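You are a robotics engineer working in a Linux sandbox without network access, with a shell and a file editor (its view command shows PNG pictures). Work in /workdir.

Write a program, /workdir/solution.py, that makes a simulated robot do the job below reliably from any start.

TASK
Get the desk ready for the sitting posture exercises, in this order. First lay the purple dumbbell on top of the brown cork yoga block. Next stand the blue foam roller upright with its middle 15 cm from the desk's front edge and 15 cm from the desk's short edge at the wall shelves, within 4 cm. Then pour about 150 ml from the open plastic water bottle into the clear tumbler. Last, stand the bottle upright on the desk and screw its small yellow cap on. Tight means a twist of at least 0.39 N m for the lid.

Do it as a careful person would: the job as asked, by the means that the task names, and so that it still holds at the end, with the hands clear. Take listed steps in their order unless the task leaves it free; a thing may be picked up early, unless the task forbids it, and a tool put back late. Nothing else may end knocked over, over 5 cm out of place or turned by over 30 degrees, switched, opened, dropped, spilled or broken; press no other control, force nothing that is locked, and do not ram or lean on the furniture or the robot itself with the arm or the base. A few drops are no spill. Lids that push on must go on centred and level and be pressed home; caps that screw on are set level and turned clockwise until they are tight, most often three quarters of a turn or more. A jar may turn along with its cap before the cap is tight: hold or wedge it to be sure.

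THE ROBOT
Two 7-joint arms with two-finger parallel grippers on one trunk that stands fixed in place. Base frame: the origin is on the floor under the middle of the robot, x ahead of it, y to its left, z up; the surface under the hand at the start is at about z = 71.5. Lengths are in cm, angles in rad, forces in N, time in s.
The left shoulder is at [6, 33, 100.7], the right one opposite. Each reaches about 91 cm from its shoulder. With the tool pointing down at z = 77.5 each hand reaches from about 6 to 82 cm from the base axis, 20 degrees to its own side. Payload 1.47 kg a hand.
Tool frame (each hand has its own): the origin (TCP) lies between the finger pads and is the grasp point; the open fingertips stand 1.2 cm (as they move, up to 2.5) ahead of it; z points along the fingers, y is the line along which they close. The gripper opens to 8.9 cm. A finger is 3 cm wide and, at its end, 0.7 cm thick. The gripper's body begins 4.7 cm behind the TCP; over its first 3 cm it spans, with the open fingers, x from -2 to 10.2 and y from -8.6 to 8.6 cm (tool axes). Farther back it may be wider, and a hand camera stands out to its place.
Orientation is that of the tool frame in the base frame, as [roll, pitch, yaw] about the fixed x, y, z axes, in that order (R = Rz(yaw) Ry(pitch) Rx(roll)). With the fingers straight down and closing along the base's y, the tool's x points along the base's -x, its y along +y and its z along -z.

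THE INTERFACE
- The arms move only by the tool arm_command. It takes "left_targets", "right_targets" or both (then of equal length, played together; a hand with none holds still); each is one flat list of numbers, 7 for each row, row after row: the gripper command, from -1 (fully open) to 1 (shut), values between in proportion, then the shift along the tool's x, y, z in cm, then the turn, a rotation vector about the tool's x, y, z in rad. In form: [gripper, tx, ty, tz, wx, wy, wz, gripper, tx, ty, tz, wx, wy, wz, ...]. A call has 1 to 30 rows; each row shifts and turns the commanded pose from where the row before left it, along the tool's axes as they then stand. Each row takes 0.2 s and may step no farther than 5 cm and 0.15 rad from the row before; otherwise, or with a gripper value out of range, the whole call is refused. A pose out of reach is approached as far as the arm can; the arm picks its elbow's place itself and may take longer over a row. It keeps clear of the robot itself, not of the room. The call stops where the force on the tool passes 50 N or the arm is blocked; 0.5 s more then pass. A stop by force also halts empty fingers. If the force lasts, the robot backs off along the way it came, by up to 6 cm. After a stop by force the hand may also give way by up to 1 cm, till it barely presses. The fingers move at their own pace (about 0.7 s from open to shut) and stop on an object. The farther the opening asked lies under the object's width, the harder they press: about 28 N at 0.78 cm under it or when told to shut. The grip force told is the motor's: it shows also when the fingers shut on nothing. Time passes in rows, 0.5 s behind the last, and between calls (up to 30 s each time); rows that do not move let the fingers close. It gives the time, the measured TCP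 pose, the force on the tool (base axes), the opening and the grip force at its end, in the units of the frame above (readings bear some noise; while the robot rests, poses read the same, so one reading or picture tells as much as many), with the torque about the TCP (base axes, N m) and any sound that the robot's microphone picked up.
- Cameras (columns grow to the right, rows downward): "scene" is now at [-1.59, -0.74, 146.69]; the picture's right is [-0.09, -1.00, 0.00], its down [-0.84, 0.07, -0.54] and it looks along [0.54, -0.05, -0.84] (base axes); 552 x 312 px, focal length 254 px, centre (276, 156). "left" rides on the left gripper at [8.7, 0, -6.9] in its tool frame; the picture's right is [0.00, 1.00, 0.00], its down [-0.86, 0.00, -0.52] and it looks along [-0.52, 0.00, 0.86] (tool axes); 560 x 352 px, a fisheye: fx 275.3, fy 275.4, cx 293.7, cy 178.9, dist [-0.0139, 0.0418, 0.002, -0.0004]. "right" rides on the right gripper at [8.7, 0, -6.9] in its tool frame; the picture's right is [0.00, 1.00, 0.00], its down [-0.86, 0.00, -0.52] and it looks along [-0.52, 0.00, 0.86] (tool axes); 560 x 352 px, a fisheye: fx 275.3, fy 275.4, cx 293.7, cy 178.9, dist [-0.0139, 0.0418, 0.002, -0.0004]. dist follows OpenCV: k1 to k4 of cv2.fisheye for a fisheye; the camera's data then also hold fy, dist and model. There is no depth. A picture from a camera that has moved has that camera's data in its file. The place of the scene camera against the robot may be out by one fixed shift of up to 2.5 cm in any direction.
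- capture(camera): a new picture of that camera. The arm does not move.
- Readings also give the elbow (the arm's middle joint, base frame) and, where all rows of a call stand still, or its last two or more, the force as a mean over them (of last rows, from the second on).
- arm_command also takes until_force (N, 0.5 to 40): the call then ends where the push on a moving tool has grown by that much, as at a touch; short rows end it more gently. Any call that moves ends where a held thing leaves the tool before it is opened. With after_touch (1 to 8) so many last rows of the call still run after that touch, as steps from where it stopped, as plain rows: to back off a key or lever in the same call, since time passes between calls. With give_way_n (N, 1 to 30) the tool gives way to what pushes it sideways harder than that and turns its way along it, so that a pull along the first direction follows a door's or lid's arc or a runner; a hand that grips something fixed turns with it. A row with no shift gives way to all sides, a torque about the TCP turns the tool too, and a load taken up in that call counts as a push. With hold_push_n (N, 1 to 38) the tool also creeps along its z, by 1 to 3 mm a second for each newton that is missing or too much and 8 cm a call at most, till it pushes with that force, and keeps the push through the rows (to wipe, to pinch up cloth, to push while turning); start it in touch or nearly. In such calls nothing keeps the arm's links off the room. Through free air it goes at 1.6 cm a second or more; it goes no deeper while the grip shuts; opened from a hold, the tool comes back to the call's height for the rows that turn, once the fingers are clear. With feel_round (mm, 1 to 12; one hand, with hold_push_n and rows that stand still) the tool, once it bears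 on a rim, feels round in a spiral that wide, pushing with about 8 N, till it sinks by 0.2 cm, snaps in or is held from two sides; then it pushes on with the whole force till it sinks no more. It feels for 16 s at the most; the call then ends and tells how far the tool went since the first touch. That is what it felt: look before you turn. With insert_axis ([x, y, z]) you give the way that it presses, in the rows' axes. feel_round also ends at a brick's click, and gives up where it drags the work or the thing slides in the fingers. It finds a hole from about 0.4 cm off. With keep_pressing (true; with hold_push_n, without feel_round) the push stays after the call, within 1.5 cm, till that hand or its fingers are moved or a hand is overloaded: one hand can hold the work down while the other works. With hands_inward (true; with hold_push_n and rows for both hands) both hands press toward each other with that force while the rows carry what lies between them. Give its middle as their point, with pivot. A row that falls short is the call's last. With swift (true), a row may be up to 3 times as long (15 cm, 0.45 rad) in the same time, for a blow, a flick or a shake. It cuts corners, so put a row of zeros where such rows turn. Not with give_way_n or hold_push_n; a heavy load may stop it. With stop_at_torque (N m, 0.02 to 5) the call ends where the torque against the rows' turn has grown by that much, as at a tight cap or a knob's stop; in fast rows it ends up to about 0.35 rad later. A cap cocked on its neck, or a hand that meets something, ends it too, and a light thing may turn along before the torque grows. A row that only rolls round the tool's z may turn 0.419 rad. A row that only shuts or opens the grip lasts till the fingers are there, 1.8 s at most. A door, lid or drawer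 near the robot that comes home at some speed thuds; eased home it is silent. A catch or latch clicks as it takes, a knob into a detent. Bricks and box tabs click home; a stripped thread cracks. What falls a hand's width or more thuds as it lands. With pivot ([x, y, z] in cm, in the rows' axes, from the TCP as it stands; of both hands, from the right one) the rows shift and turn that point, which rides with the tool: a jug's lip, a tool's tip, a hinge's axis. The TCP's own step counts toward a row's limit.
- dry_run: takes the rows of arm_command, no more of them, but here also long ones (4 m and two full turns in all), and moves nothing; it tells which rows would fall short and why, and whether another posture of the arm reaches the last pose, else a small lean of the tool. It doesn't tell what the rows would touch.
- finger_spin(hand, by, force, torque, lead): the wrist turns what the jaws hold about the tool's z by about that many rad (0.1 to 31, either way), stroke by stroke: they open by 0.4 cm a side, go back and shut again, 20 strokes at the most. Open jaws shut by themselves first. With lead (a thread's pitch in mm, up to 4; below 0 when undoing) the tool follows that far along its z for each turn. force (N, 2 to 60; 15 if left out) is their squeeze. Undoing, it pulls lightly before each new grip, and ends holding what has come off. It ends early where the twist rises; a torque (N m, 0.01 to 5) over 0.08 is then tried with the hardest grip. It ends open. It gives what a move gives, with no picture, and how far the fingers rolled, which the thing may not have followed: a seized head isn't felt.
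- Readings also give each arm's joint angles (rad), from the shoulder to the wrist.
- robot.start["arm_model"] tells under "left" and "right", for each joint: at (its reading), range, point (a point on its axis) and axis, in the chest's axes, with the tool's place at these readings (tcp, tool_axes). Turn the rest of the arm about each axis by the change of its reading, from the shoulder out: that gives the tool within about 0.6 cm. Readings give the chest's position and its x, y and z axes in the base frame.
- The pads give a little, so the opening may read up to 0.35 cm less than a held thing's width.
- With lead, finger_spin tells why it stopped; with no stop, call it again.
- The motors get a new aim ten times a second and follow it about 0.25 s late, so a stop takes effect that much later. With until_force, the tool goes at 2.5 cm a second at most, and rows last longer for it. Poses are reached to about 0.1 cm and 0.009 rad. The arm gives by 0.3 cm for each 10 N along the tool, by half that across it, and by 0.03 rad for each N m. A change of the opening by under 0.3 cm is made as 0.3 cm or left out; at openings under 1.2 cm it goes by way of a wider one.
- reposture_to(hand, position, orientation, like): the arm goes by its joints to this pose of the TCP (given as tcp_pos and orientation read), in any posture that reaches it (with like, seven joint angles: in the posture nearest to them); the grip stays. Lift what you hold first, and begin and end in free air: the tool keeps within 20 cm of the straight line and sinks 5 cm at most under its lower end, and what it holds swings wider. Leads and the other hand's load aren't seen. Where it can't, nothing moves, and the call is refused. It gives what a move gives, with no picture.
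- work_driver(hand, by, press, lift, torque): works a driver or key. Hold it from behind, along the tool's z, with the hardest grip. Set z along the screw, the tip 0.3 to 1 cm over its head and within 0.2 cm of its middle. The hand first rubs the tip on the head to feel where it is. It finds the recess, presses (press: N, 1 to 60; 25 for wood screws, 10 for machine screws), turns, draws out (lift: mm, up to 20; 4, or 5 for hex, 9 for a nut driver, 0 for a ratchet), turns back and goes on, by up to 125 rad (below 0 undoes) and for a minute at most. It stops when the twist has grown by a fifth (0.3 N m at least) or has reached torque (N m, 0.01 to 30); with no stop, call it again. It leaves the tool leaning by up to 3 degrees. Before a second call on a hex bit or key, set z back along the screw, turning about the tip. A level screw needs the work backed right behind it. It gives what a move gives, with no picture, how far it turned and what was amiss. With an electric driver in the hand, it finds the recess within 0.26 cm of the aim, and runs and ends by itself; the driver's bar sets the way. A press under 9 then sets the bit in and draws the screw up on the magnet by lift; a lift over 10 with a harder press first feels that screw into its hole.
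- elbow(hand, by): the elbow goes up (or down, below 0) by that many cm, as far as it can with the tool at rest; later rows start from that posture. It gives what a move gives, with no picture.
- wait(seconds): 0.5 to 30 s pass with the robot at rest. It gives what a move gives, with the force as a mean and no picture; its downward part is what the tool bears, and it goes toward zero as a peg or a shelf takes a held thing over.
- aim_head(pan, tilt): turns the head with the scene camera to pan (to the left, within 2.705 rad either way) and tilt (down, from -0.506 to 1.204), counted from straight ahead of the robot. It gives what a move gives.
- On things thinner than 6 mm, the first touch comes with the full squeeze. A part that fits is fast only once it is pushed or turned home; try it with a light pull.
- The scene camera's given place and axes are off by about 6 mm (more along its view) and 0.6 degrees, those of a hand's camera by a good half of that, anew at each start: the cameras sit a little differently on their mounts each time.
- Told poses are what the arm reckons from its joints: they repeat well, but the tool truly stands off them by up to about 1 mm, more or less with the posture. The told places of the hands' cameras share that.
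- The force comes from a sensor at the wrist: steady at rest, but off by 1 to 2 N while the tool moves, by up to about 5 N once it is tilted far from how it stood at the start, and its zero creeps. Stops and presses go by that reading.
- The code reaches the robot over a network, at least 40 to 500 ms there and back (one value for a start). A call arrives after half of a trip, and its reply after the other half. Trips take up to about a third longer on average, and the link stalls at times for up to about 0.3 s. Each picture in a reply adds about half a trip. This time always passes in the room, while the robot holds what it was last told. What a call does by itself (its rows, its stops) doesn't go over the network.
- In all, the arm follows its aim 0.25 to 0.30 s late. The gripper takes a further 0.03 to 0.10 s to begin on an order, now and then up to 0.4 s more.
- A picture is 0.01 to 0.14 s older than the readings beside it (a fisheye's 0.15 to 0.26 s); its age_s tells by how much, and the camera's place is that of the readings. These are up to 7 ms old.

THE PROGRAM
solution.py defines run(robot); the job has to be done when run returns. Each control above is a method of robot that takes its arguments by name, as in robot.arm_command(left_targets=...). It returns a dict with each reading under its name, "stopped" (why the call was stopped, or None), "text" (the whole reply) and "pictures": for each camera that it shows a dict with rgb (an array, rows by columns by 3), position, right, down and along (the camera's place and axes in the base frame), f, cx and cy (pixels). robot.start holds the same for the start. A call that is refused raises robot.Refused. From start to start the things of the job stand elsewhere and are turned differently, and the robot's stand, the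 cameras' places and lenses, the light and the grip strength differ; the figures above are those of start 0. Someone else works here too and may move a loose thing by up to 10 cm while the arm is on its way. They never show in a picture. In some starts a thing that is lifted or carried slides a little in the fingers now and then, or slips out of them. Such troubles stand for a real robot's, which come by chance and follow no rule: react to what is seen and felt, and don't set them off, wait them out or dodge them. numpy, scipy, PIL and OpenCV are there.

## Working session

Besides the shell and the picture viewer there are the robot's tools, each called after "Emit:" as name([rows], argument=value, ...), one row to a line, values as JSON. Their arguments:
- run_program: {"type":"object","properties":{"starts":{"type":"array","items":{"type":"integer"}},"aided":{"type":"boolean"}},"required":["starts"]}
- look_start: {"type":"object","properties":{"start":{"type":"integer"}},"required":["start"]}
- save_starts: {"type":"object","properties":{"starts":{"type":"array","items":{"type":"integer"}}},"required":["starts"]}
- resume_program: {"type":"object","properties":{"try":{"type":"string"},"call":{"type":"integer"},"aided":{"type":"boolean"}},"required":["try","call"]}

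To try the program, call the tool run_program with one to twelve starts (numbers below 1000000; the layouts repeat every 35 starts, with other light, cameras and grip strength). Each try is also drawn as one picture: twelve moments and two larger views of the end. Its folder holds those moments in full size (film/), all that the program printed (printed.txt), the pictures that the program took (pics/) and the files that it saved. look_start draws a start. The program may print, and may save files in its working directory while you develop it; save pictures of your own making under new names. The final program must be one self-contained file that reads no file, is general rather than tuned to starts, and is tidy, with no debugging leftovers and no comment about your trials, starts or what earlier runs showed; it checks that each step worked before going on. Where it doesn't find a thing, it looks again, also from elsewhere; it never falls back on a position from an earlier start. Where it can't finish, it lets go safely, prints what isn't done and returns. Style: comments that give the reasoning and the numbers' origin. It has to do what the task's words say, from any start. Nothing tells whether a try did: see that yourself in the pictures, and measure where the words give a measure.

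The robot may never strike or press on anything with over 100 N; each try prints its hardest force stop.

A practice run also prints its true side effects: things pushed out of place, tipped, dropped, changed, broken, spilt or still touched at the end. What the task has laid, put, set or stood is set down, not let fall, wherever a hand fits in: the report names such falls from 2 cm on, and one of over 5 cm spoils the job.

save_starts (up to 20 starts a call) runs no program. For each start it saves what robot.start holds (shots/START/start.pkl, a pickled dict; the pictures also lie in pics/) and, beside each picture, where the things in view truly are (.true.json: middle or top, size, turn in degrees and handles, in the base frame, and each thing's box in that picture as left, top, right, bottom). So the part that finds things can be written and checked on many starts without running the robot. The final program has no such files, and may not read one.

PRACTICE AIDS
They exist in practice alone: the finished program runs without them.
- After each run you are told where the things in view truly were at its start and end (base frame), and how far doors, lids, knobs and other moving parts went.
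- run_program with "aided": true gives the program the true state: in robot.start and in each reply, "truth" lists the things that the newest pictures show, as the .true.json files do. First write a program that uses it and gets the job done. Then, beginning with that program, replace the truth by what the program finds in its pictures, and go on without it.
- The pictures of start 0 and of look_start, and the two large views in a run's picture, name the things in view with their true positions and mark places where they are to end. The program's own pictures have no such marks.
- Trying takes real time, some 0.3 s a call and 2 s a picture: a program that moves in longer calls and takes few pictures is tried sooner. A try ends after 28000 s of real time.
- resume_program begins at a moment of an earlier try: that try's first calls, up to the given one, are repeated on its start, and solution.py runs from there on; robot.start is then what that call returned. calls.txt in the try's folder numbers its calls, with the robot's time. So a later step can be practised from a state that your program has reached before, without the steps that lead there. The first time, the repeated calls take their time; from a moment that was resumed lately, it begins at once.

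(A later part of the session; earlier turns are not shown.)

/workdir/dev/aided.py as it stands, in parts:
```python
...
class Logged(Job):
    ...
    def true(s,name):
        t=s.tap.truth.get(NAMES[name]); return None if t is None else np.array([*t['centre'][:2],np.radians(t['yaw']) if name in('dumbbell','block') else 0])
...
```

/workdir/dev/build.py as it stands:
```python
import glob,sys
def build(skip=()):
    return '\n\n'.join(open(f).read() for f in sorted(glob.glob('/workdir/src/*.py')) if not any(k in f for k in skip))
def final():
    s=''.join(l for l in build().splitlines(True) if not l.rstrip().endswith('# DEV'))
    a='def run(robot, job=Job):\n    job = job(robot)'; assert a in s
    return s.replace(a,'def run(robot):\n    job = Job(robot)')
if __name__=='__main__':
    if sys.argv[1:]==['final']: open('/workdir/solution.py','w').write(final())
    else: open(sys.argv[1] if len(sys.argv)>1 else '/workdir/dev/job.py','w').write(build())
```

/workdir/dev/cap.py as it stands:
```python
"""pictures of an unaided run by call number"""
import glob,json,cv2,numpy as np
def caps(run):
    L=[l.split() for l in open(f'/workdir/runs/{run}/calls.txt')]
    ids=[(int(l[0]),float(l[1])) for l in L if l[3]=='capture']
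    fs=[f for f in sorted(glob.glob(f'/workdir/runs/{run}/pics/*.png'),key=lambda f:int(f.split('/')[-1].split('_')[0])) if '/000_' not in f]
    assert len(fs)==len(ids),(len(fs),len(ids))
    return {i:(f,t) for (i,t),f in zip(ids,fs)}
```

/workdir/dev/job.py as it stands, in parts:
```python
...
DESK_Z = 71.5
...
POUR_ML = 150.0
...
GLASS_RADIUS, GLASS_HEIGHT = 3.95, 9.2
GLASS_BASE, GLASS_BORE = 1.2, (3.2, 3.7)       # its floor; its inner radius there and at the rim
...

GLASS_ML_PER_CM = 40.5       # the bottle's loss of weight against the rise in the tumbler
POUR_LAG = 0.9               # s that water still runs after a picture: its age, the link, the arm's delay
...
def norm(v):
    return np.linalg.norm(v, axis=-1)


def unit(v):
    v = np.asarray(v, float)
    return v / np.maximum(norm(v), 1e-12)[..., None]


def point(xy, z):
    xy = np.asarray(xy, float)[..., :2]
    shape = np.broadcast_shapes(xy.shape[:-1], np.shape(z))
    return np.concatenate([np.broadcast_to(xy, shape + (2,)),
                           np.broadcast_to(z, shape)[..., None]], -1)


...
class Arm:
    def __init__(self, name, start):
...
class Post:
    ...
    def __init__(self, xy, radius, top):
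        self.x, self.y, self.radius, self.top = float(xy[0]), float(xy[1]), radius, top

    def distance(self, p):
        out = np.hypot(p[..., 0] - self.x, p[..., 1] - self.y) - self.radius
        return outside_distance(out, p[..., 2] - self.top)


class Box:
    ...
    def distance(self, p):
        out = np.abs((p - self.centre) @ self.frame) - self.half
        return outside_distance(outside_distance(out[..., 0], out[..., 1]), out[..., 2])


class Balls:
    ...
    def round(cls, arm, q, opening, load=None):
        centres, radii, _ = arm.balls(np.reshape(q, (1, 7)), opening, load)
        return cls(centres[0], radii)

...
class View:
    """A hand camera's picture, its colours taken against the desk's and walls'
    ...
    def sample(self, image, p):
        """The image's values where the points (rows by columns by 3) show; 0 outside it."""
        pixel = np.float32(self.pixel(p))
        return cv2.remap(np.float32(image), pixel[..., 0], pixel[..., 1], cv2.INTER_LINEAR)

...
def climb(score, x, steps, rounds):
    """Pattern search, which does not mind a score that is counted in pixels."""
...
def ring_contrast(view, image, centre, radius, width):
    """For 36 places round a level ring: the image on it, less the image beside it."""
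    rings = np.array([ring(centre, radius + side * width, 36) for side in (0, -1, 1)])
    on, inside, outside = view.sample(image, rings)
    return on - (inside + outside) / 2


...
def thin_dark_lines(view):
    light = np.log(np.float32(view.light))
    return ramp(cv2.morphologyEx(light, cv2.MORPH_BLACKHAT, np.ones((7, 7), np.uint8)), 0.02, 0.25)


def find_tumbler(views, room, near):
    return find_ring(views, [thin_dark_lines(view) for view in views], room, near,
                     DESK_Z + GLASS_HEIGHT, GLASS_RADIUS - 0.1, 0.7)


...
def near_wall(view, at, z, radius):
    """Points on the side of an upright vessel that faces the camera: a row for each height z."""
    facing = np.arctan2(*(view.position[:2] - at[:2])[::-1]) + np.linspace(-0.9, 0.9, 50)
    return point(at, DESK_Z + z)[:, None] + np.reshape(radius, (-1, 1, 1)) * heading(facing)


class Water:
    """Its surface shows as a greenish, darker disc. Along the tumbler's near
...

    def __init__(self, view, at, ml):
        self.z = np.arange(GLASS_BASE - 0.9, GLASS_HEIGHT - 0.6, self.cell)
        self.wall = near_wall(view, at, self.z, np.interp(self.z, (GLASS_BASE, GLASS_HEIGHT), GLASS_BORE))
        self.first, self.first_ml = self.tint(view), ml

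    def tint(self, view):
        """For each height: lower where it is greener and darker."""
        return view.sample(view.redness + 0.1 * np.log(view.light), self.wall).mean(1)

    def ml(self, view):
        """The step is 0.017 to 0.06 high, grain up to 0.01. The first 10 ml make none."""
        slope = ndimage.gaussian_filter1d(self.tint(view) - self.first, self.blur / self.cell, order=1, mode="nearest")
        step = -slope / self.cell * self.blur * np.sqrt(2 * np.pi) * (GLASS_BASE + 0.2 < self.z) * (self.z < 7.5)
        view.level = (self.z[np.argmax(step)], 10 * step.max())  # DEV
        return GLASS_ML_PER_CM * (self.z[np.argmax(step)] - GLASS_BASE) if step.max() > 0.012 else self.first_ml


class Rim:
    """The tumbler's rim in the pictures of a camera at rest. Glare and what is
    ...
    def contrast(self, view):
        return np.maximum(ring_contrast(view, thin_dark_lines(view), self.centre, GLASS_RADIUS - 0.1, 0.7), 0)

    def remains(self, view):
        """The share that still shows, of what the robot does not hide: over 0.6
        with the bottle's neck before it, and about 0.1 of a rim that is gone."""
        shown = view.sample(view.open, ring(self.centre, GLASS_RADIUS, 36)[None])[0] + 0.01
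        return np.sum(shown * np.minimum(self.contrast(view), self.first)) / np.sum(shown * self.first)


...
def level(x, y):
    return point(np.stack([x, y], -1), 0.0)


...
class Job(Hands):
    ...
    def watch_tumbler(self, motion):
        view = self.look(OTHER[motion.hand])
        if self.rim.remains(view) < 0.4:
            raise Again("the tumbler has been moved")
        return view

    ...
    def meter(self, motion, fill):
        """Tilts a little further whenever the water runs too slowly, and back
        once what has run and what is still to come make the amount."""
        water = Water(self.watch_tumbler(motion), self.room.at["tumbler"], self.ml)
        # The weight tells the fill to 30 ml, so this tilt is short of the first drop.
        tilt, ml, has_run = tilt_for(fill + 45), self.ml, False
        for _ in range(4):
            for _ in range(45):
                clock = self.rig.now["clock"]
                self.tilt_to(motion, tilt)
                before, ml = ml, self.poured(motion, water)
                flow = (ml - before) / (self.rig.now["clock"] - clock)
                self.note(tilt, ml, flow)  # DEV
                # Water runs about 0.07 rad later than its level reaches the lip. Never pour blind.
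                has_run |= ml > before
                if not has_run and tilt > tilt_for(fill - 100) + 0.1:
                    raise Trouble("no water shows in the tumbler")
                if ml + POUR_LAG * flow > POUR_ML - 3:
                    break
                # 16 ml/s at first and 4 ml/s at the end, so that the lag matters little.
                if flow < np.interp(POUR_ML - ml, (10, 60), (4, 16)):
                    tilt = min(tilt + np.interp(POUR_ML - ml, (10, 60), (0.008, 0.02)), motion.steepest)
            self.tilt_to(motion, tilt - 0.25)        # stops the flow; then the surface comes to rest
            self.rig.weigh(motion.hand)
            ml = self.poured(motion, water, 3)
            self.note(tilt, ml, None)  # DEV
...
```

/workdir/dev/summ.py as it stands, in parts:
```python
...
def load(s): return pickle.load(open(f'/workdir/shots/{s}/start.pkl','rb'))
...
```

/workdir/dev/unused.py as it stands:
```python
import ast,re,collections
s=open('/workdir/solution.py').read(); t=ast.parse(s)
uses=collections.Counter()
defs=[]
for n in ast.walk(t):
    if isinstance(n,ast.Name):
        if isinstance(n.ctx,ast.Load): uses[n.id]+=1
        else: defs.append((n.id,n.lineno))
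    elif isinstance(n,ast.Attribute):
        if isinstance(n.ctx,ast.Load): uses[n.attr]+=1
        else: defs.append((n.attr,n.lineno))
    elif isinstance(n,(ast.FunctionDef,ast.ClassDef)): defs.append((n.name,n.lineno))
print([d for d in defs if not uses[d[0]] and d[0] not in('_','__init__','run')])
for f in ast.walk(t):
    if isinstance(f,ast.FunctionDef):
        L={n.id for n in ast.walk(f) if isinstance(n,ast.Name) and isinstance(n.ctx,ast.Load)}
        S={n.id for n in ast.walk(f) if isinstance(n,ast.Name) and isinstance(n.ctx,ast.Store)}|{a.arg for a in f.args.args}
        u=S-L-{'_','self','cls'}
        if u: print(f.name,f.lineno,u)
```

Emit:
resume_program(try="039_start2050", call=241, aided=true)

```text
start 2050: the program ran to its end; ended at 547 s after 217 calls; force stops 0; side effects: none; picture: runs/046_start2050/film.png
truly, at the start (base frame, cm): dumbbell middle [37.0, -2.0, 74.1], turned 0.0 degrees; yoga block middle [56.2, 30.8, 75.2], turned -84.0 degrees; foam roller middle [39.3, 15.4, 86.5], turned -92.0 degrees; desk top [66.5, -35.0, 71.5], turned -90.0 degrees; water bottle middle [36.3, -17.3, 82.1], turned 1.0 degrees; tumbler middle [30.8, -27.0, 76.1], turned 74.0 degrees; massage ball middle [61.0, 7.0, 75.2], turned -90.0 degrees
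truly, at the end (base frame, cm): dumbbell middle [56.3, 31.0, 81.6], turned 99.0 degrees; yoga block middle [56.2, 30.8, 75.2], turned -84.0 degrees; foam roller middle [38.6, 26.2, 86.5], turned -94.0 degrees; desk top [66.5, -35.0, 71.5], turned -90.0 degrees; water bottle middle [45.4, -24.4, 82.1], turned 35.0 degrees; tumbler middle [30.9, -27.1, 76.1], turned 69.0 degrees; lid middle [45.4, -24.4, 92.5], turned -84.0 degrees; start key middle [55.7, -24.5, 75.1], slid to -0.0 (shut 0.0, open 0.2); stretch timer middle [57.0, -20.0, 73.3], turned -90.0 degrees; timer dial middle [57.5, -16.5, 75.9], turned to 0.0 degrees (shut 0.0, open 270.0); hourglass middle [68.5, -30.5, 77.7], turned -90.0 degrees; massage ball middle [61.0, -1.0, 75.2], turned -90.0 degrees; ball tray middle [61.0, 3.0, 73.0], turned -90.0 degrees; massage ball middle [61.0, 7.0, 75.2], turned -90.0 degrees; face cloth middle [66.1, -52.1, 71.8], its own corners [[50.6, -36.3, 71.8], [50.3, -66.5, 71.8], [80.7, -67.3, 71.8], [80.9, -37.1, 71.8]], 100% lying open
truly, parts that move: timer dial turns from 0 (shut) to 270 (open) degrees: 0 at the start, 0 to 0 on the way, 0 at the end; start key slides from 0 (shut) to 2 (open) mm: -0 at the start, -0 to -0 on the way, -0 at the end
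{'dumbbell': array([56.3 , 31.  ,  1.73]), 'block': array([56.2 , 30.8 , -1.47]), 'roller': array([38.6, 26.2,  0. ]), 'bottle': array([ 45.4, -24.4,   0. ]), 'tumbler': array([ 30.8, -27. ,   0. ])}
A [[-0.14 -0.32 -0.28 -0.2  -0.24 -0.11 -0.03 -0.1 ]
 [ 0.18  0.1   0.13  0.09  0.22  0.09  0.11  0.12]] B [[-4.38 -4.24 -4.45 -4.23 -4.22 -4.25 -4.38]
 [ 0.1   0.15  0.15  0.13  0.13  0.16  0.12]] weight [4.15 3.94 4.22 4.01 4.05 4.19 4.31] mean 4.124 +- 0.049
```

Emit:
resume_program(try="039_start2047", call=221, aided=true)

```text
start 2047: the program ran to its end; ended at 528 s after 217 calls; force stops 0; side effects: none; picture: runs/047_start2047/film.png
truly, at the start (base frame, cm): dumbbell middle [40.2, -11.7, 74.1], turned 0.0 degrees; yoga block middle [64.7, 31.5, 75.2], turned -175.0 degrees; foam roller middle [42.7, 38.7, 86.5], turned -93.0 degrees; desk top [66.5, -30.0, 71.5], turned -90.0 degrees; water bottle middle [46.9, 14.3, 82.1], turned 68.0 degrees; tumbler middle [34.0, -28.1, 76.1], turned 117.0 degrees; lid middle [29.0, -5.0, 72.1], turned -90.0 degrees; timer dial middle [57.5, -11.5, 75.9], turned to 0.0 degrees (shut 0.0, open 270.0); start key middle [55.7, -19.5, 75.1], slid to -0.0 (shut 0.0, open 0.2); stretch timer middle [57.0, -15.0, 73.3], turned -90.0 degrees; massage ball middle [61.0, 12.0, 75.2], turned -90.0 degrees; massage ball middle [61.0, 4.0, 75.2], turned -90.0 degrees; ball tray middle [61.0, 8.0, 73.0], turned -90.0 degrees
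truly, at the end (base frame, cm): dumbbell middle [64.7, 31.5, 81.6], turned -177.0 degrees; yoga block middle [64.7, 31.5, 75.2], turned -175.0 degrees; foam roller middle [38.7, 30.2, 86.5], turned -89.0 degrees; desk top [66.5, -30.0, 71.5], turned -90.0 degrees; water bottle middle [45.4, -13.2, 82.1], turned 14.0 degrees; tumbler middle [33.9, -28.1, 76.1], turned 117.0 degrees; lid middle [45.4, -13.2, 92.5], turned -10.0 degrees; start key middle [55.7, -19.5, 75.1], slid to -0.0 (shut 0.0, open 0.2); stretch timer middle [57.0, -15.0, 73.3], turned -90.0 degrees; timer dial middle [57.5, -11.5, 75.9], turned to 0.0 degrees (shut 0.0, open 270.0); massage ball middle [61.0, 4.0, 75.2], turned -90.0 degrees; hourglass middle [68.5, -25.5, 77.7], turned -90.0 degrees; massage ball middle [61.0, 12.0, 75.2], turned -90.0 degrees; ball tray middle [61.0, 8.0, 73.0], turned -90.0 degrees; face cloth middle [66.1, -47.1, 71.8], its own corners [[50.6, -31.3, 71.8], [50.3, -61.5, 71.8], [80.7, -62.3, 71.8], [80.9, -32.1, 71.8]], 100% lying open; resistance tube grip middle [69.8, 14.6, 72.8], turned -90.0 degrees
truly, parts that move: timer dial turns from 0 (shut) to 270 (open) degrees: 0 at the start, 0 to 0 on the way, 0 at the end; start key slides from 0 (shut) to 2 (open) mm: -0 at the start, -0 to -0 on the way, -0 at the end; left pedal turns from 0 (shut) to 360 (open) degrees: -0 at the start, -0 to -0 on the way, -0 at the end
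{'dumbbell': array([64.7 , 31.5 , -3.09]), 'block': array([64.7 , 31.5 , -3.05]), 'roller': array([38.7, 30.2,  0. ]), 'bottle': array([ 45.4, -13.2,   0. ]), 'tumbler': array([ 34. , -28.1,   0. ])}
A [[0.64 0.57 0.28 0.46 0.38 0.46 0.02 0.43]
 [0.2  0.17 0.14 0.09 0.11 0.16 0.1  0.24]] B [[-3.51 -3.64 -3.79 -3.69 -3.61 -3.83 -3.98]
 [ 0.21  0.1   0.14  0.19  0.15  0.14  0.12]] weight [4.11 4.06 4.15 4.11 4.03 4.08 4.2 ] mean 4.106 +- 0.022
```

Emit:
resume_program(try="039_start2051", call=221, aided=true)

```text
start 2051: the program ran to its end; ended at 571 s after 216 calls; force stops 0; side effects: none; picture: runs/048_start2051/film.png
truly, at the start (base frame, cm): dumbbell middle [42.0, 3.0, 74.1], turned 0.0 degrees; yoga block middle [85.1, 36.1, 75.2], turned 157.0 degrees; foam roller middle [40.1, 20.8, 86.5], turned -136.0 degrees; desk top [71.5, -30.0, 71.5], turned -90.0 degrees; water bottle middle [35.1, -20.4, 82.1], turned 35.0 degrees; tumbler middle [44.7, -36.5, 76.1], turned 30.0 degrees; start key middle [60.7, -19.5, 75.1], slid to -0.0 (shut 0.0, open 0.2); timer dial middle [62.5, -11.5, 75.9], turned to 0.0 degrees (shut 0.0, open 270.0); hourglass middle [73.5, -25.5, 77.7], turned -90.0 degrees; stretch timer middle [62.0, -15.0, 73.3], turned -90.0 degrees
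truly, at the end (base frame, cm): dumbbell middle [85.7, 36.2, 81.6], turned -19.0 degrees; yoga block middle [85.1, 36.1, 75.2], turned 157.0 degrees; foam roller middle [43.5, 30.0, 86.5], turned -129.0 degrees; desk top [71.5, -30.0, 71.5], turned -90.0 degrees; water bottle middle [37.0, -22.0, 82.1], turned 2.0 degrees; tumbler middle [44.8, -36.7, 76.1], turned 29.0 degrees; lid middle [37.0, -22.0, 92.5], turned 8.0 degrees; start key middle [60.7, -19.5, 75.1], slid to -0.0 (shut 0.0, open 0.2); stretch timer middle [62.0, -15.0, 73.3], turned -90.0 degrees; face cloth middle [71.1, -47.1, 71.8], its own corners [[55.6, -31.3, 71.8], [55.3, -61.5, 71.8], [85.7, -62.3, 71.8], [85.9, -32.1, 71.8]], 100% lying open; timer dial middle [62.5, -11.5, 75.9], turned to 0.0 degrees (shut 0.0, open 270.0); hourglass middle [73.5, -25.5, 77.7], turned -90.0 degrees
truly, parts that move: start key slides from 0 (shut) to 2 (open) mm: -0 at the start, -0 to -0 on the way, -0 at the end; timer dial turns from 0 (shut) to 270 (open) degrees: 0 at the start, 0 to 0 on the way, 0 at the end
{'dumbbell': array([85.7 , 36.2 , -0.33]), 'block': array([85.1 , 36.1 ,  2.74]), 'roller': array([43.5, 30. ,  0. ]), 'bottle': array([ 37., -22.,   0.]), 'tumbler': array([ 44.7, -36.5,   0. ])}
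A [[0.28 0.25 0.12 0.27 0.23 0.29 0.2  0.1 ]
 [0.16 0.18 0.15 0.11 0.15 0.17 0.05 0.14]] B [[-3.79 -3.89 -3.87 -3.79 -3.85 -4.01 -3.92]
 [ 0.16  0.14  0.07  0.26  0.1   0.11  0.13]] weight [4.06 4.08 4.07 4.04 4.11 4.25 4.07] mean 4.096 +- 0.028
```

```bash
cd /workdir && cp tmp/solution_v3.py solution.py && sed -n 632,700p solution.py && sed -n 1000,1025p solution.py && grep -n "def spot" -A22 solution.py && grep -ln "class Water" src/*.py
```

```text
class View:
    """A hand camera's picture, its colours taken against the desk's and walls'
    near-white so that exposure and colour cast drop out."""

    def __init__(self, picture, bodies):
        self.position = np.array(picture["position"], float)
        self.axes = np.array([picture["right"], picture["down"], picture["along"]], float)
        self.focal = np.array([picture["f"], picture["fy"]])
        self.centre = np.array([picture["cx"], picture["cy"]])
        self.lens = picture["dist"]
        rgb = cv2.GaussianBlur(np.float32(picture["rgb"]), (0, 0), 0.6) + 3
        red, green, blue = np.moveaxis(rgb / self.white(rgb), -1, 0)
        self.light = np.maximum(np.maximum(red, green), blue)
        self.redness, self.blueness = np.log(red / green), np.log(blue / green)
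        self.saturation = np.hypot(self.redness, self.blueness)
        self.hue = np.degrees(np.arctan2(self.blueness, self.redness))
        self.open = self.past(bodies)

    @staticmethod
    def white(rgb):
        """The commonest colour among the brighter of the greyish, unclipped pixels."""
        pixels = rgb[::4, ::4].reshape(-1, 3)
        pixels = pixels[(pixels.max(1) < 253) & (np.ptp(np.log(pixels), axis=1) < 0.35)]
        pixels = pixels[pixels.sum(1) >= np.percentile(pixels.sum(1), 50)]
        near = np.ptp(np.log(pixels / np.median(pixels, 0)), axis=1)
        return np.median(pixels[near <= np.percentile(near, 70)], 0).astype(np.float32)

    def past(self, bodies):
        """1 where the lens draws a picture and none of the robot's balls is in the way."""
        height, width = self.light.shape
        rays = self.ray(np.stack(np.meshgrid(np.arange(1.5, width, 4), np.arange(1.5, height, 4)), -1))
        free = rays @ self.axes[2] > np.cos(1.12)        # the picture's corners are black
        for body in bodies:
            to, radii = body.centres - self.position, body.radii - HAND_SLACK
            others = norm(to) > radii + 2.0          # not the camera's own housing
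            free &= (rays @ unit(to[others]).T < np.sqrt(1 - (radii[others] / norm(to[others])) ** 2)).all(-1)
        return cv2.resize(np.float32(free), (width, height), interpolation=cv2.INTER_NEAREST)

    def bend(self, angle):
        """OpenCV's fisheye model."""
        k, square = self.lens, angle * angle
        return angle * (1 + square * (k[0] + square * (k[1] + square * (k[2] + square * k[3]))))

    def pixel(self, p):
        local = (np.asarray(p, float) - self.position) @ self.axes.T
        angle = np.minimum(np.arctan2(norm(local[..., :2]), local[..., 2]), 1.6)
        return unit(local[..., :2]) * self.bend(angle)[..., None] * self.focal + self.centre

    def ray(self, pixel):
        flat = (np.asarray(pixel, float) - self.centre) / self.focal
        table = np.linspace(0, 1.6, 800)
        angle = np.interp(norm(flat), self.bend(table), table)
        return point(unit(flat) * np.sin(angle)[..., None], np.cos(angle)) @ self.axes

    def sample(self, image, p):
        """The image's values where the points (rows by columns by 3) show; 0 outside it."""
        pixel = np.float32(self.pixel(p))
        return cv2.remap(np.float32(image), pixel[..., 0], pixel[..., 1], cv2.INTER_LINEAR)

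    def colour(self, hue, spread, saturation):
        """0 to 1: near that hue (degrees), and more saturated than that."""
        return (ramp(np.abs(wrap(self.hue - hue, 360)), spread + 5, spread - 5)
                * ramp(self.saturation, 0.75 * saturation, 1.25 * saturation) * ramp(self.light, 0.15, 0.22))

    # Hues as measured on the things. The saturations are about half of theirs,
    # which puts a blurred outline in its right place.
    def purple(self):
        return self.colour(62, 25, 0.25)

class Rim:
    """The tumbler's rim in the pictures of a camera at rest. Glare and what is
    behind it hide parts of it, so each picture is held against the first."""

    def __init__(self, view, at):
        self.centre = point(at, DESK_Z + GLASS_HEIGHT)
        self.first = self.contrast(view)

    def contrast(self, view):
        return np.maximum(ring_contrast(view, thin_dark_lines(view), self.centre, GLASS_RADIUS - 0.1, 0.7), 0)

    def remains(self, view):
        """The share that still shows, of what the robot does not hide: over 0.6
        with the bottle's neck before it, and about 0.1 of a rim that is gone."""
        shown = view.sample(view.open, ring(self.centre, GLASS_RADIUS, 36)[None])[0] + 0.01
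        return np.sum(shown * np.minimum(self.contrast(view), self.first)) / np.sum(shown * self.first)


class Label:
    """The blue band round the foot of the bottle's label, seen from the hand
    that grips it. While the bottle keeps its place there, the band keeps its pixels."""

    cell = 0.05

    def __init__(self, view, at):
        self.pixels = np.float32(view.pixel(near_wall(view, at, np.arange(2.0, 9.5, self.cell), BOTTLE_RADIUS)))
1355:    def spot(self, c):
1356-        return self.room.corner + np.stack([c["behind front"], -c["from left"]], -1)
1357-
1358-    def goal(self, c):
1359-        return point(self.spot(c), DESK_Z + BELL_FLATS / 2), c["turn"], self.room.bell_floor + BELL_FLATS / 2 + 2.0
1360-
1361-    def dislike(self, c):
1362-        spot = self.spot(c)
1363-        cost = 0.08 * norm(spot - self.room.at["dumbbell"][:2]) + 0.5 * np.abs(c["turn"]) + 0.5 * c["higher"]
1364-        # Middle to middle, these distances leave room for a hand between the things.
1365-        for name, wanted in (("cap", 13), ("bottle", 20), ("tumbler", 16), ("roller", 24), ("block", 21)):
1366-            cost = cost + 0.2 * np.maximum(wanted - norm(spot - self.room.at[name][:2]), 0)
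1367-        return cost + 8 * c["pitch"] ** 2 + 0.05 * np.hypot(c["ahead"], c["aside"])
1368-
1369-
1370-class ShiftDumbbell(RollDumbbell):
1371-    """Lay it elsewhere on the same face, with room for the hand that will roll
1372-    it by next_faces, and unlike the awkward poses from which that found no way."""
1373-
1374-    spans = {**RollDumbbell.spans, "turn": (-np.pi, np.pi)}
1375-    least_gap, leeway = 0.0, 0.3
1376-
1377-    def __init__(self, arm, room, next_faces, awkward):
--
1532:    def spot(self, c):
1533-        return point(self.axis, DESK_Z + Pour.height) + level(c["to_x"], c["to_y"])
1534-
1535-    def steps(self, c):
1536-        place, frame = self.start
1537-        balls = upright_balls(self.axis, Pour.shape) + (0, 0, place[2] - Pour.height - DESK_Z, 0)
1538-        held = (2 * BOTTLE_RADIUS, in_tool(balls, place, frame), ("desk",), ("bottle",))
1539-        spin = turn_about(UP, c["spin"])
1540-        stood, stood_frame = self.spot(c) - Pour.short * apply(spin, self.ahead), spin @ frame
1541-        over = stood + Pour.lift * UP
1542-        via = (place + over) / 2 + level(c["ahead"], c["aside"])
1543-        off = stood - 6 * stood_frame[..., 2] + 1.2 * UP
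1544-        return {"via": Step(via, turn_about(UP, c["spin"] / 2) @ frame, *held),
1545-                "over": Step(over, stood_frame, *held),
1546-                "down": Step(stood, stood_frame, FULL_OPENING, *held[1:]),
1547-                "off": Step(off, stood_frame, FULL_OPENING, None, (), ("bottle",)),
1548-                "away": Step(off + 10 * UP, stood_frame, FULL_OPENING, None, (), ("bottle",))}
1549-
1550-    def dislike(self, c):
1551-        spot, front = self.spot(c)[:, :2], self.room.corner[0]
1552-        # Well out in front of the trunk both arms reach the bottle without crowding each other.
1553-        cost = 0.25 * norm(spot - (front + 20, -12)) + 0.05 * np.hypot(c["ahead"], c["aside"])
1554-        for name, wanted in (("cap", 18), ("tumbler", 14), ("roller", 26)):
--
1844:    def spot(self, name, *views):
1845-        """Finds a thing again near where it was. Gives how far from there it
1846-        is, with a turn counted as what it shifts a point 5 cm from the middle."""
1847-        old = self.room.at[name]
1848-        if not self.sight(name, views, old):
1849-            raise Again(f"the {name} is not in sight")
1850-        change = self.room.at[name] - old
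1851-        return norm(change[:2]) + 5 * abs(change[2])
1852-
1853-    def still_there(self, name, view):
1854-        at = FINDERS[name]([view], self.room, self.room.at[name])
1855-        return at is not None and norm(at[:2] - self.room.at[name][:2]) < 1.5
1856-
1857-    def confirm_bottle(self, view):
1858-        """The camera has seen the collar at a slant from above, and now does from
1859-        below. Its tilt error misjudges the distance both times, in opposite senses."""
1860-        above = self.room.at["bottle"]
1861-        self.spot("bottle", view)
1862-        if abs((self.room.at["bottle"] - above) @ view.axes[0]) > 0.8:
1863-            raise Again("the bottle is no longer where it was")
1864-        self.room.at["bottle"] = (above + self.room.at["bottle"]) / 2
1865-
1866-    def seek(self, name):
src/55_find.py
```

```bash
cd /workdir && cat > dev/t40.py <<'E'
import sys,json,cv2,numpy as np,glob,types,pickle
sys.path.insert(0,'/workdir/dev')
from cap import caps
import job as J; from job import *
W={2042:4.227,2048:4.198,2045:3.944,2043:3.962,2041:4.158,2049:4.045,2050:4.124,2047:4.106,2051:4.096}
T={2039:(33.9,-43.1),2040:(35.5,-18.0),2041:(31.0,-40.5),2042:(35.5,-29.0),2043:(29.3,-27.7),2045:(36.2,-48.7),2046:(45.5,-30.4),2047:(34.0,-28.1),2048:(42.3,-37.6),2049:(28.0,-32.7),2050:(30.8,-27.0),2051:(44.7,-36.5)}
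def view(f):
    j=json.load(open(f[:-4]+'.json')); j['rgb']=cv2.imread(f)[...,::-1]; return View(j,[])
def pour_pics(run):
    c=caps(run); ks=sorted(c)
    trip=[k for k in ks if k-1 in c and k-2 in c and len({c[j][0].split('_')[-1] for j in (k,k-1,k-2)})==1]
    k=trip[-1]; side=c[k][0].split('_')[-1]; pos=np.array(json.load(open(c[k][0][:-4]+'.json'))['position'])
    same=[]
    for i in ks[::-1]:
        if i<=k and c[i][0].endswith(side):
            if norm(np.array(json.load(open(c[i][0][:-4]+'.json'))['position'])-pos)>0.3: break
            same.append(i)
    same=same[::-1]
    first=[i for i in same if i-1 in same][0]       # Water's reference picture
    return c,same,first
room=types.SimpleNamespace(corner=None,at={})
if __name__=='__main__':
  for s,xy in T.items():
    c,same,first=pour_pics(f'039_start{s}')
    v0=view(c[same[0]][0]); at=find_tumbler([v0],room,np.array([*xy,0.]))
    w=Water(view(c[first][0]),at,0); ml=np.median([w.ml(view(c[i][0])) for i in same[-3:]])
    z=np.arange(8.2,10.2,0.04); out=[]
    for v in (v0,view(c[first][0])):
        p=ndimage.gaussian_filter1d(v.sample(thin_dark_lines(v),near_wall(v,at,z,3.85+0*z)).mean(1),3); out+=[z[np.argmax(p)]-9.2,p.max()]
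    d=point(at,DESK_Z+9.2)-v0.position
    print(s,'true',round((W.get(s,np.nan)-2.645)/.00981,0),'prog %.0f'%ml,'rim off %.2f (%.2f) %.2f (%.2f)'%tuple(out),'corr %.0f'%(ml-40.5*out[0]),'dist %.0f slope %.2f'%(norm(d),np.arcsin(-d[2]/norm(d))),'at err',(at[:2]-xy).round(2),'along %.2f'%((at[:2]-xy)@unit(d[:2])))
E
python3 dev/t40.py
```

```text
Traceback (most recent call last):
  File "/workdir/dev/t40.py", line 25, in <module>
    v0=view(c[same[0]][0]); at=find_tumbler([v0],room,np.array([*xy,0.]))
                               ~~~~~~~~~~~~^^^^^^^^^^^^^^^^^^^^^^^^^^^^^^
  File "/workdir/dev/job.py", line 961, in find_tumbler
    return find_ring(views, [thin_dark_lines(view) for view in views], room, near,
  File "/workdir/dev/job.py", line 921, in find_ring
    area, cell = search_area(room, near, SEEN_WITHIN), width / 4
                 ~~~~~~~~~~~^^^^^^^^^^^^^^^^^^^^^^^^^
  File "/workdir/dev/job.py", line 731, in search_area
    front, left = room.corner
    ^^^^^^^^^^^
TypeError: cannot unpack non-iterable NoneType object
```

```bash
cd /workdir && sed -i 's/corner=None/corner=np.array([15.,50.])/' dev/t40.py && python3 dev/t40.py
```

```text
2039 true nan prog 147 rim off -0.00 (0.42) -0.00 (0.35) corr 147 dist 29 slope 0.38 at err [-0.32 -0.48] along 0.36
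2040 true nan prog 145 rim off -0.16 (0.91) -0.12 (0.91) corr 151 dist 26 slope 0.73 at err [-0.25 -0.02] along 0.12
2041 true 154.0 prog 155 rim off -0.00 (0.38) -0.00 (0.38) corr 155 dist 36 slope 0.38 at err [ 0.45 -1.18] along 1.23
2042 true 161.0 prog 150 rim off -0.08 (0.87) -0.08 (0.87) corr 153 dist 26 slope 0.67 at err [-0.1 -0.3] along -0.32
2043 true 134.0 prog 143 rim off -0.04 (0.60) -0.00 (0.61) corr 145 dist 27 slope 0.40 at err [-0.4  -0.43] along -0.46
2045 true 132.0 prog 140 rim off 0.04 (0.92) 0.04 (0.92) corr 139 dist 26 slope 0.73 at err [0.28 0.25] along -0.34
2046 true nan prog 142 rim off -0.12 (0.86) -0.12 (0.87) corr 147 dist 26 slope 0.64 at err [-0.05 -0.48] along -0.48
2047 true 149.0 prog 143 rim off -0.08 (0.86) -0.08 (0.88) corr 147 dist 27 slope 0.65 at err [-0.22  0.17] along 0.23
2048 true 158.0 prog 147 rim off -0.12 (0.92) -0.12 (0.92) corr 151 dist 26 slope 0.73 at err [ 0.5  -0.08] along 0.33
2049 true 143.0 prog 150 rim off -0.00 (0.61) -0.00 (0.57) corr 150 dist 45 slope 0.59 at err [-0.02 -0.33] along 0.24
2050 true 151.0 prog 153 rim off 0.04 (0.58) 0.08 (0.62) corr 151 dist 28 slope 0.39 at err [0.1  0.62] along 0.63
2051 true 148.0 prog 145 rim off -0.04 (0.78) -0.04 (0.78) corr 147 dist 26 slope 0.55 at err [0.02 0.05] along -0.05
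```

```bash
cd /workdir && grep -n "^def climb" -A22 solution.py; cat > dev/t41.py <<'E'
import sys; sys.path.insert(0,'/workdir/dev')
from t40 import *
def fit(v,at,width):
    c0=point(at,DESK_Z+GLASS_HEIGHT); lines=thin_dark_lines(v); ray=unit(c0-v.position)
    place=lambda p: c0+level(p[0],p[1])+p[2]*ray
    p,_=climb(lambda p: ring_contrast(v,lines,place(p),GLASS_RADIUS-0.1,width).mean(),np.zeros(3),(0.1,0.1,0.5),4)
    return place(p),p
E=[]
for s,xy in T.items():
    c,same,first=pour_pics(f'039_start{s}')
    v0=view(c[same[0]][0]); at=find_tumbler([v0],room,np.array([*xy,0.]))
    v1=view(c[first][0]); last=[view(c[i][0]) for i in same[-3:]]
    out=[];ps=[]
    for v,width in ((None,0),(v0,0.7),(v0,0.4),(v1,0.7),(v1,0.4)):
        cen,p=fit(v,at,width) if v else (point(at,DESK_Z+9.2),np.zeros(3))
        w=Water(v1,cen,0); w.wall=w.wall+(0,0,cen[2]-DESK_Z-9.2); w.first=w.tint(v1)
        out.append(np.median([w.ml(x) for x in last])); ps.append(p[2])
    t=(W.get(s,np.nan)-2.645)/.00981; E.append(t-np.array(out))
    print(s,'true %.0f'%t,np.round(out),np.round(ps[1:],2))
E=np.array(E); print('mean',np.nanmean(E,0).round(1),'sd',np.nanstd(E,0).round(1))
E
python3 dev/t41.py
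```

```text
745:def climb(score, x, steps, rounds):
746-    """Pattern search, which does not mind a score that is counted in pixels."""
747-    x, steps = np.array(x, float), np.array(steps, float)
748-    best = score(x)
749-    for _ in range(rounds):
750-        for _ in range(12):
751-            tries = x + np.vstack([np.diag(steps), -np.diag(steps)])[np.tile(steps, 2) > 0]
752-            scores = [score(other) for other in tries]
753-            if max(scores) <= best:
754-                break
755-            x, best = tries[np.argmax(scores)], max(scores)
756-        steps /= 2
757-    return x, best
758-
759-
760-# ---- Solid things: by their outline -----------------------------------------
761-
762-ROUNDING = 0.15      # what rounded edges take off an outline, cm
763-
764-
765-def prism(section, start, end):
766-    """Points on the edges of a bar along x with that cross-section (y, z)."""
767-    return np.array([(x, y, z) for x in np.linspace(start, end, 5) for y, z in section])
2039 true nan [147. 153. 153. 151. 151.] [-1.06 -1.12 -1.19 -0.75]
2040 true nan [145. 153. 153. 151. 151.] [-0.62 -0.62 -0.62 -0.62]
2041 true 154 [155. 161. 163. 158. 160.] [-1.62 -1.88 -1.06 -1.25]
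2042 true 161 [150. 158. 160. 156. 160.] [-0.81 -0.88 -0.69 -0.88]
2043 true 134 [143. 142. 142. 142. 142.] [0.06 0.06 0.25 0.19]
2045 true 132 [140. 132. 132. 132. 134.] [0.38 0.38 0.38 0.38]
2046 true nan [142. 153. 153. 150. 155.] [-0.75 -0.75 -0.62 -0.81]
2047 true 149 [143. 151. 153. 153. 153.] [-1.12 -1.12 -1.25 -1.25]
2048 true 158 [147. 156. 160. 156. 160.] [-1.19 -1.31 -1.19 -1.31]
2049 true 143 [150. 150. 150. 150. 150.] [ 0.06  0.    0.06 -0.06]
2050 true 151 [153. 158. 161. 156. 158.] [-1.19 -2.   -1.   -1.56]
2051 true 148 [145. 148. 151. 148. 150.] [-0.25 -0.44 -0.38 -0.38]
mean [ 0.5 -2.9 -4.5 -2.3 -3.8] sd [7.5 4.1 4.  4.1 3.1]
```

```bash
cd /workdir && cp -r src tmp/src_v3 && cat dev/ed.py && grep -n "GLASS_ML_PER_CM =\|Water(\|POUR_ML - 3" src/*.py && python3 - <<'E'
import re,glob
def sub(old,new):
    hit=[f for f in glob.glob('src/*.py') if old in open(f).read()]
    assert len(hit)==1,(old,hit)
    s=open(hit[0]).read(); assert s.count(old)==1; open(hit[0],'w').write(s.replace(old,new))
sub('''GLASS_ML_PER_CM = 40.5       # the bottle's loss of weight against the rise in the tumbler''',
    '''GLASS_ML_PER_CM = 39.7       # the tumbler's gain in weight against the water's rise in it''')
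sub('''    def __init__(self, view, at, ml):
        self.z = np.arange(GLASS_BASE - 0.9, GLASS_HEIGHT - 0.6, self.cell)
        self.wall = near_wall(view, at, self.z, np.interp(self.z, (GLASS_BASE, GLASS_HEIGHT), GLASS_BORE))
''','''    def __init__(self, view, rim, ml):
        self.z = np.arange(GLASS_BASE - 0.9, GLASS_HEIGHT - 0.6, self.cell)
        foot = rim.centre[2] - GLASS_HEIGHT - DESK_Z         # not 0, by the camera's own error
        bore = np.interp(self.z, (GLASS_BASE, GLASS_HEIGHT), GLASS_BORE)
        self.wall = near_wall(view, rim.centre, foot + self.z, bore)
''')
sub('''    def __init__(self, view, at):
        self.centre = point(at, DESK_Z + GLASS_HEIGHT)
        self.first = self.contrast(view)
''','''    def __init__(self, view, at):
        """The water's level is counted from the rim, and a distance that is wrong by
        1 cm in 26 makes that 10 ml wrong. The rim's size in the picture tells the distance."""
        found, lines = point(at, DESK_Z + GLASS_HEIGHT), thin_dark_lines(view)
        ways = np.array([(1, 0, 0), (0, 1, 0), unit(found - view.position)])
        shift, _ = climb(lambda s: ring_contrast(view, lines, found + s @ ways, GLASS_RADIUS - 0.1, 0.7).mean(),
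                         np.zeros(3), (0.1, 0.1, 0.5), 4)
        self.centre = found + np.clip(shift, -2, 2) @ ways       # the camera's errors account for no more
        self.first = self.contrast(view)
''')
sub('''Water(self.watch_tumbler(motion), self.room.at["tumbler"], self.ml)''','''Water(self.watch_tumbler(motion), self.rim, self.ml)''')
sub('''if ml + POUR_LAG * flow > POUR_ML - 3:''','''if ml + POUR_LAG * flow > POUR_ML:''')
E
python3 dev/build.py && cat > dev/t42.py <<'E'
import sys; sys.path.insert(0,'/workdir/dev')
from t40 import *
import os,re
def truth(s):
    for f in glob.glob(f'/workdir/shots/{s%35}/pics/*.true.json'):
        d=json.load(open(f))
        for t in (d if isinstance(d,list) else d.get('things',d)):
            if t['name']=='tumbler': return t['centre'][:2]
for run in sorted(glob.glob('/workdir/runs/03[5679]_*')):
    run=run.split('/')[-1]; s=int(run.split('start')[1]); xy=truth(s)
    try: c,same,first=pour_pics(run)
    except Exception as e: print(run,'skip',e); continue
    v0=view(c[same[0]][0]); at=xy and find_tumbler([v0],room,np.array([*xy,0.]))
    if at is None: print(run,'no truth' if xy is None else 'moved?'); continue
    rim=Rim(v0,at); w=Water(view(c[first][0]),rim,0); vs=[view(c[i][0]) for i in same]
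    ml=np.median([w.ml(v) for v in vs[-3:]])
    old=re.findall(r'about (\d+) ml',open(f'/workdir/runs/{run}/printed.txt').read())
    dist=lambda p: norm(p-v0.position); tr=dist(point(np.array(xy),80.7))
    print(run,'old',*old,'new %.0f'%ml,'weighed %.0f'%((W.get(s,np.nan)-2.645)/.00981),'dist %.0f; err before %.1f after %.1f'%(tr,dist(point(at,80.7))-tr,dist(rim.centre)-tr),'least rim %.2f'%min(rim.remains(v) for v in vs))
E
python3 dev/t42.py
```

```text
def sub(f,a,b,n=1):
    f='/workdir/'+f; s=open(f).read(); assert s.count(a)==n,(f,a,s.count(a)); open(f,'w').write(s.replace(a,b))
def between(f,a,b,new):
    f='/workdir/'+f; s=open(f).read(); i=s.index(a); j=s.index(b,i) if b else len(s); open(f,'w').write(s[:i]+new+s[j:])
src/00_head.py:43:GLASS_ML_PER_CM = 40.5       # the bottle's loss of weight against the rise in the tumbler
src/70_job.py:519:        water = Water(self.watch_tumbler(motion), self.room.at["tumbler"], self.ml)
src/70_job.py:533:                if ml + POUR_LAG * flow > POUR_ML - 3:
035_start2000 old 147 new 148 weighed nan dist 26; err before 0.4 after -0.2 least rim 0.80
035_start2001 old 145 new 142 weighed nan dist 27; err before -0.0 after -0.0 least rim 0.91
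035_start2002 old 145 new 150 weighed nan dist 27; err before 0.1 after -0.3 least rim 0.95
035_start2004 old 143 new 139 weighed nan dist 42; err before -0.7 after -0.1 least rim 0.79
035_start2005 old 147 new 147 weighed nan dist 26; err before -0.4 after -0.6 least rim 0.84
035_start2006 old 148 new 144 weighed nan dist 46; err before -0.3 after -0.1 least rim 0.64
035_start2007 old 156 new 156 weighed nan dist 26; err before -0.1 after -0.3 least rim 0.80
035_start2008 old 148 new 150 weighed nan dist 27; err before 0.9 after 0.4 least rim 0.83
035_start2010 old 151 new 153 weighed nan dist 26; err before 0.2 after -0.7 least rim 0.94
035_start2011 old 145 new 136 weighed nan dist 26; err before -0.6 after -0.1 least rim 0.87
035_start2012 old 148 new 139 weighed nan dist 26; err before -0.2 after 0.1 least rim 0.87
035_start2013 old 142 new 129 weighed nan dist 26; err before 0.1 after 0.8 least rim 0.83
036_start2014 old 148 new 139 weighed nan dist 27; err before -0.2 after 0.1 least rim 0.85
036_start2015 old 147 new 147 weighed nan dist 27; err before -0.1 after -0.5 least rim 0.91
036_start2016 old 140 new 144 weighed nan dist 27; err before 1.1 after 0.2 least rim 0.85
036_start2017 old 155 new 158 weighed nan dist 27; err before -0.0 after -0.5 least rim 0.86
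036_start2018 old 148 new 142 weighed nan dist 27; err before 0.2 after 0.5 least rim 0.85
036_start2019 old 153 new 153 weighed nan dist 27; err before -0.2 after -0.5 least rim 0.85
036_start2020 old 148 new 150 weighed nan dist 26; err before -0.2 after -0.4 least rim 0.70
036_start2021 old 147 new 139 weighed nan dist 26; err before -0.4 after -0.1 least rim 0.76
036_start2022 old 148 new 148 weighed nan dist 27; err before 0.1 after -0.2 least rim 0.81
036_start2023 old 143 new 142 weighed nan dist 26; err before 0.2 after 0.1 least rim 0.88
036_start2024 old 155 new 147 weighed nan dist 27; err before 0.4 after 0.7 least rim 0.75
036_start2025 old 150 new 148 weighed nan dist 27; err before -0.4 after -0.5 least rim 0.80
037_start2022 old 143 new 148 weighed nan dist 26; err before 0.2 after -0.5 least rim 0.87
037_start2026 old 143 new 141 weighed nan dist 27; err before -0.7 after -0.7 least rim 0.65
037_start2027 old 145 new 150 weighed nan dist 27; err before 0.1 after -0.3 least rim 0.48
037_start2028 old 142 new 141 weighed nan dist 44; err before -0.2 after -0.3 least rim 0.79
037_start2030 old 143 new 125 weighed nan dist 26; err before -0.2 after 0.5 least rim 0.85
037_start2031 old 140 new 145 weighed nan dist 27; err before 0.1 after -0.5 least rim 0.90
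037_start2032 old 145 new 148 weighed nan dist 26; err before 0.1 after -0.3 least rim 0.91
037_start2033 old 145 new 145 weighed nan dist 26; err before 0.1 after -0.1 least rim 0.83
037_start2034 old 153 new 156 weighed nan dist 26; err before 0.0 after -0.5 least rim 0.93
037_start2035 old 140 new 134 weighed nan dist 45; err before -0.3 after -0.4 least rim 0.43
037_start2036 old 150 new 152 weighed nan dist 27; err before -0.0 after -1.5 least rim 0.82
037_start2037 old 150 new 156 weighed nan dist 26; err before 0.3 after -0.7 least rim 0.92
039_start2039 old 147 new 150 weighed nan dist 29; err before 0.3 after -0.6 least rim 0.70
039_start2040 old 145 new 150 weighed nan dist 26; err before 0.1 after -0.5 least rim 0.87
039_start2041 old 153 new 158 weighed 154 dist 35; err before 1.1 after -0.3 least rim 0.69
039_start2042 old 148 new 155 weighed 161 dist 27; err before -0.2 after -1.0 least rim 0.89
039_start2043 old 143 new 139 weighed 134 dist 27; err before -0.4 after -0.4 least rim 0.89
039_start2045 old 142 new 129 weighed 132 dist 26; err before -0.3 after 0.2 least rim 0.91
039_start2046 old 142 new 150 weighed nan dist 26; err before -0.4 after -1.1 least rim 0.87
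039_start2047 old 143 new 148 weighed 149 dist 27; err before 0.2 after -0.8 least rim 0.87
039_start2048 old 147 new 153 weighed 158 dist 26; err before 0.2 after -0.8 least rim 0.74
039_start2049 old 150 new 147 weighed 143 dist 45; err before 0.2 after 0.3 least rim 0.66
039_start2050 old 153 new 155 weighed 151 dist 27; err before 0.6 after -0.4 least rim 0.84
039_start2051 old 145 new 145 weighed 148 dist 26; err before -0.0 after -0.3 least rim 0.87
```

```bash
cd /workdir && cat > dev/t43.py <<'E'
import sys; sys.path.insert(0,'/workdir/dev')
from t40 import *
exec(open('/workdir/dev/t42.py').read().split('for run in')[0])
for run in ('037_start2027','037_start2035','035_start2006','037_start2026','039_start2049'):
    s=int(run[-4:]); c,same,first=pour_pics(run); vs=[view(c[i][0]) for i in same]
    at=find_tumbler(vs[:1],room,np.array([*truth(s),0.])); new=Rim(vs[0],at); old=Rim(vs[0],at); old.centre=point(at,80.7); old.first=old.contrast(vs[0])
    print(run,'old %.2f new %.2f'%(min(map(old.remains,vs)),min(map(new.remains,vs))))
E
python3 dev/t43.py; python3 dev/build.py final && python3 dev/unused.py; awk 'length>120' solution.py | wc -l; diff tmp/solution_v3.py solution.py; cp solution.py tmp/solution_v4.py
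```

```text
037_start2027 old 0.44 new 0.48
037_start2035 old 0.45 new 0.43
035_start2006 old 0.63 new 0.64
037_start2026 old 0.65 new 0.65
039_start2049 old 0.67 new 0.66
[]
steps 405 {'c'}
dislike 408 {'c'}
0
43c43
< GLASS_ML_PER_CM = 40.5       # the bottle's loss of weight against the rise in the tumbler
---
> GLASS_ML_PER_CM = 39.7       # the tumbler's gain in weight against the water's rise in it
984c984
<     def __init__(self, view, at, ml):
---
>     def __init__(self, view, rim, ml):
986c986,988
<         self.wall = near_wall(view, at, self.z, np.interp(self.z, (GLASS_BASE, GLASS_HEIGHT), GLASS_BORE))
---
>         foot = rim.centre[2] - GLASS_HEIGHT - DESK_Z         # not 0, by the camera's own error
>         bore = np.interp(self.z, (GLASS_BASE, GLASS_HEIGHT), GLASS_BORE)
>         self.wall = near_wall(view, rim.centre, foot + self.z, bore)
1005c1007,1013
<         self.centre = point(at, DESK_Z + GLASS_HEIGHT)
---
>         """The water's level is counted from the rim, and a distance that is wrong by
>         1 cm in 26 makes that 10 ml wrong. The rim's size in the picture tells the distance."""
>         found, lines = point(at, DESK_Z + GLASS_HEIGHT), thin_dark_lines(view)
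>         ways = np.array([(1, 0, 0), (0, 1, 0), unit(found - view.position)])
>         shift, _ = climb(lambda s: ring_contrast(view, lines, found + s @ ways, GLASS_RADIUS - 0.1, 0.7).mean(),
>                          np.zeros(3), (0.1, 0.1, 0.5), 4)
>         self.centre = found + np.clip(shift, -2, 2) @ ways       # the camera's errors account for no more
2146c2154
<         water = Water(self.watch_tumbler(motion), self.room.at["tumbler"], self.ml)
---
>         water = Water(self.watch_tumbler(motion), self.rim, self.ml)
2159c2167
<                 if ml + POUR_LAG * flow > POUR_ML - 3:
---
>                 if ml + POUR_LAG * flow > POUR_ML:
```

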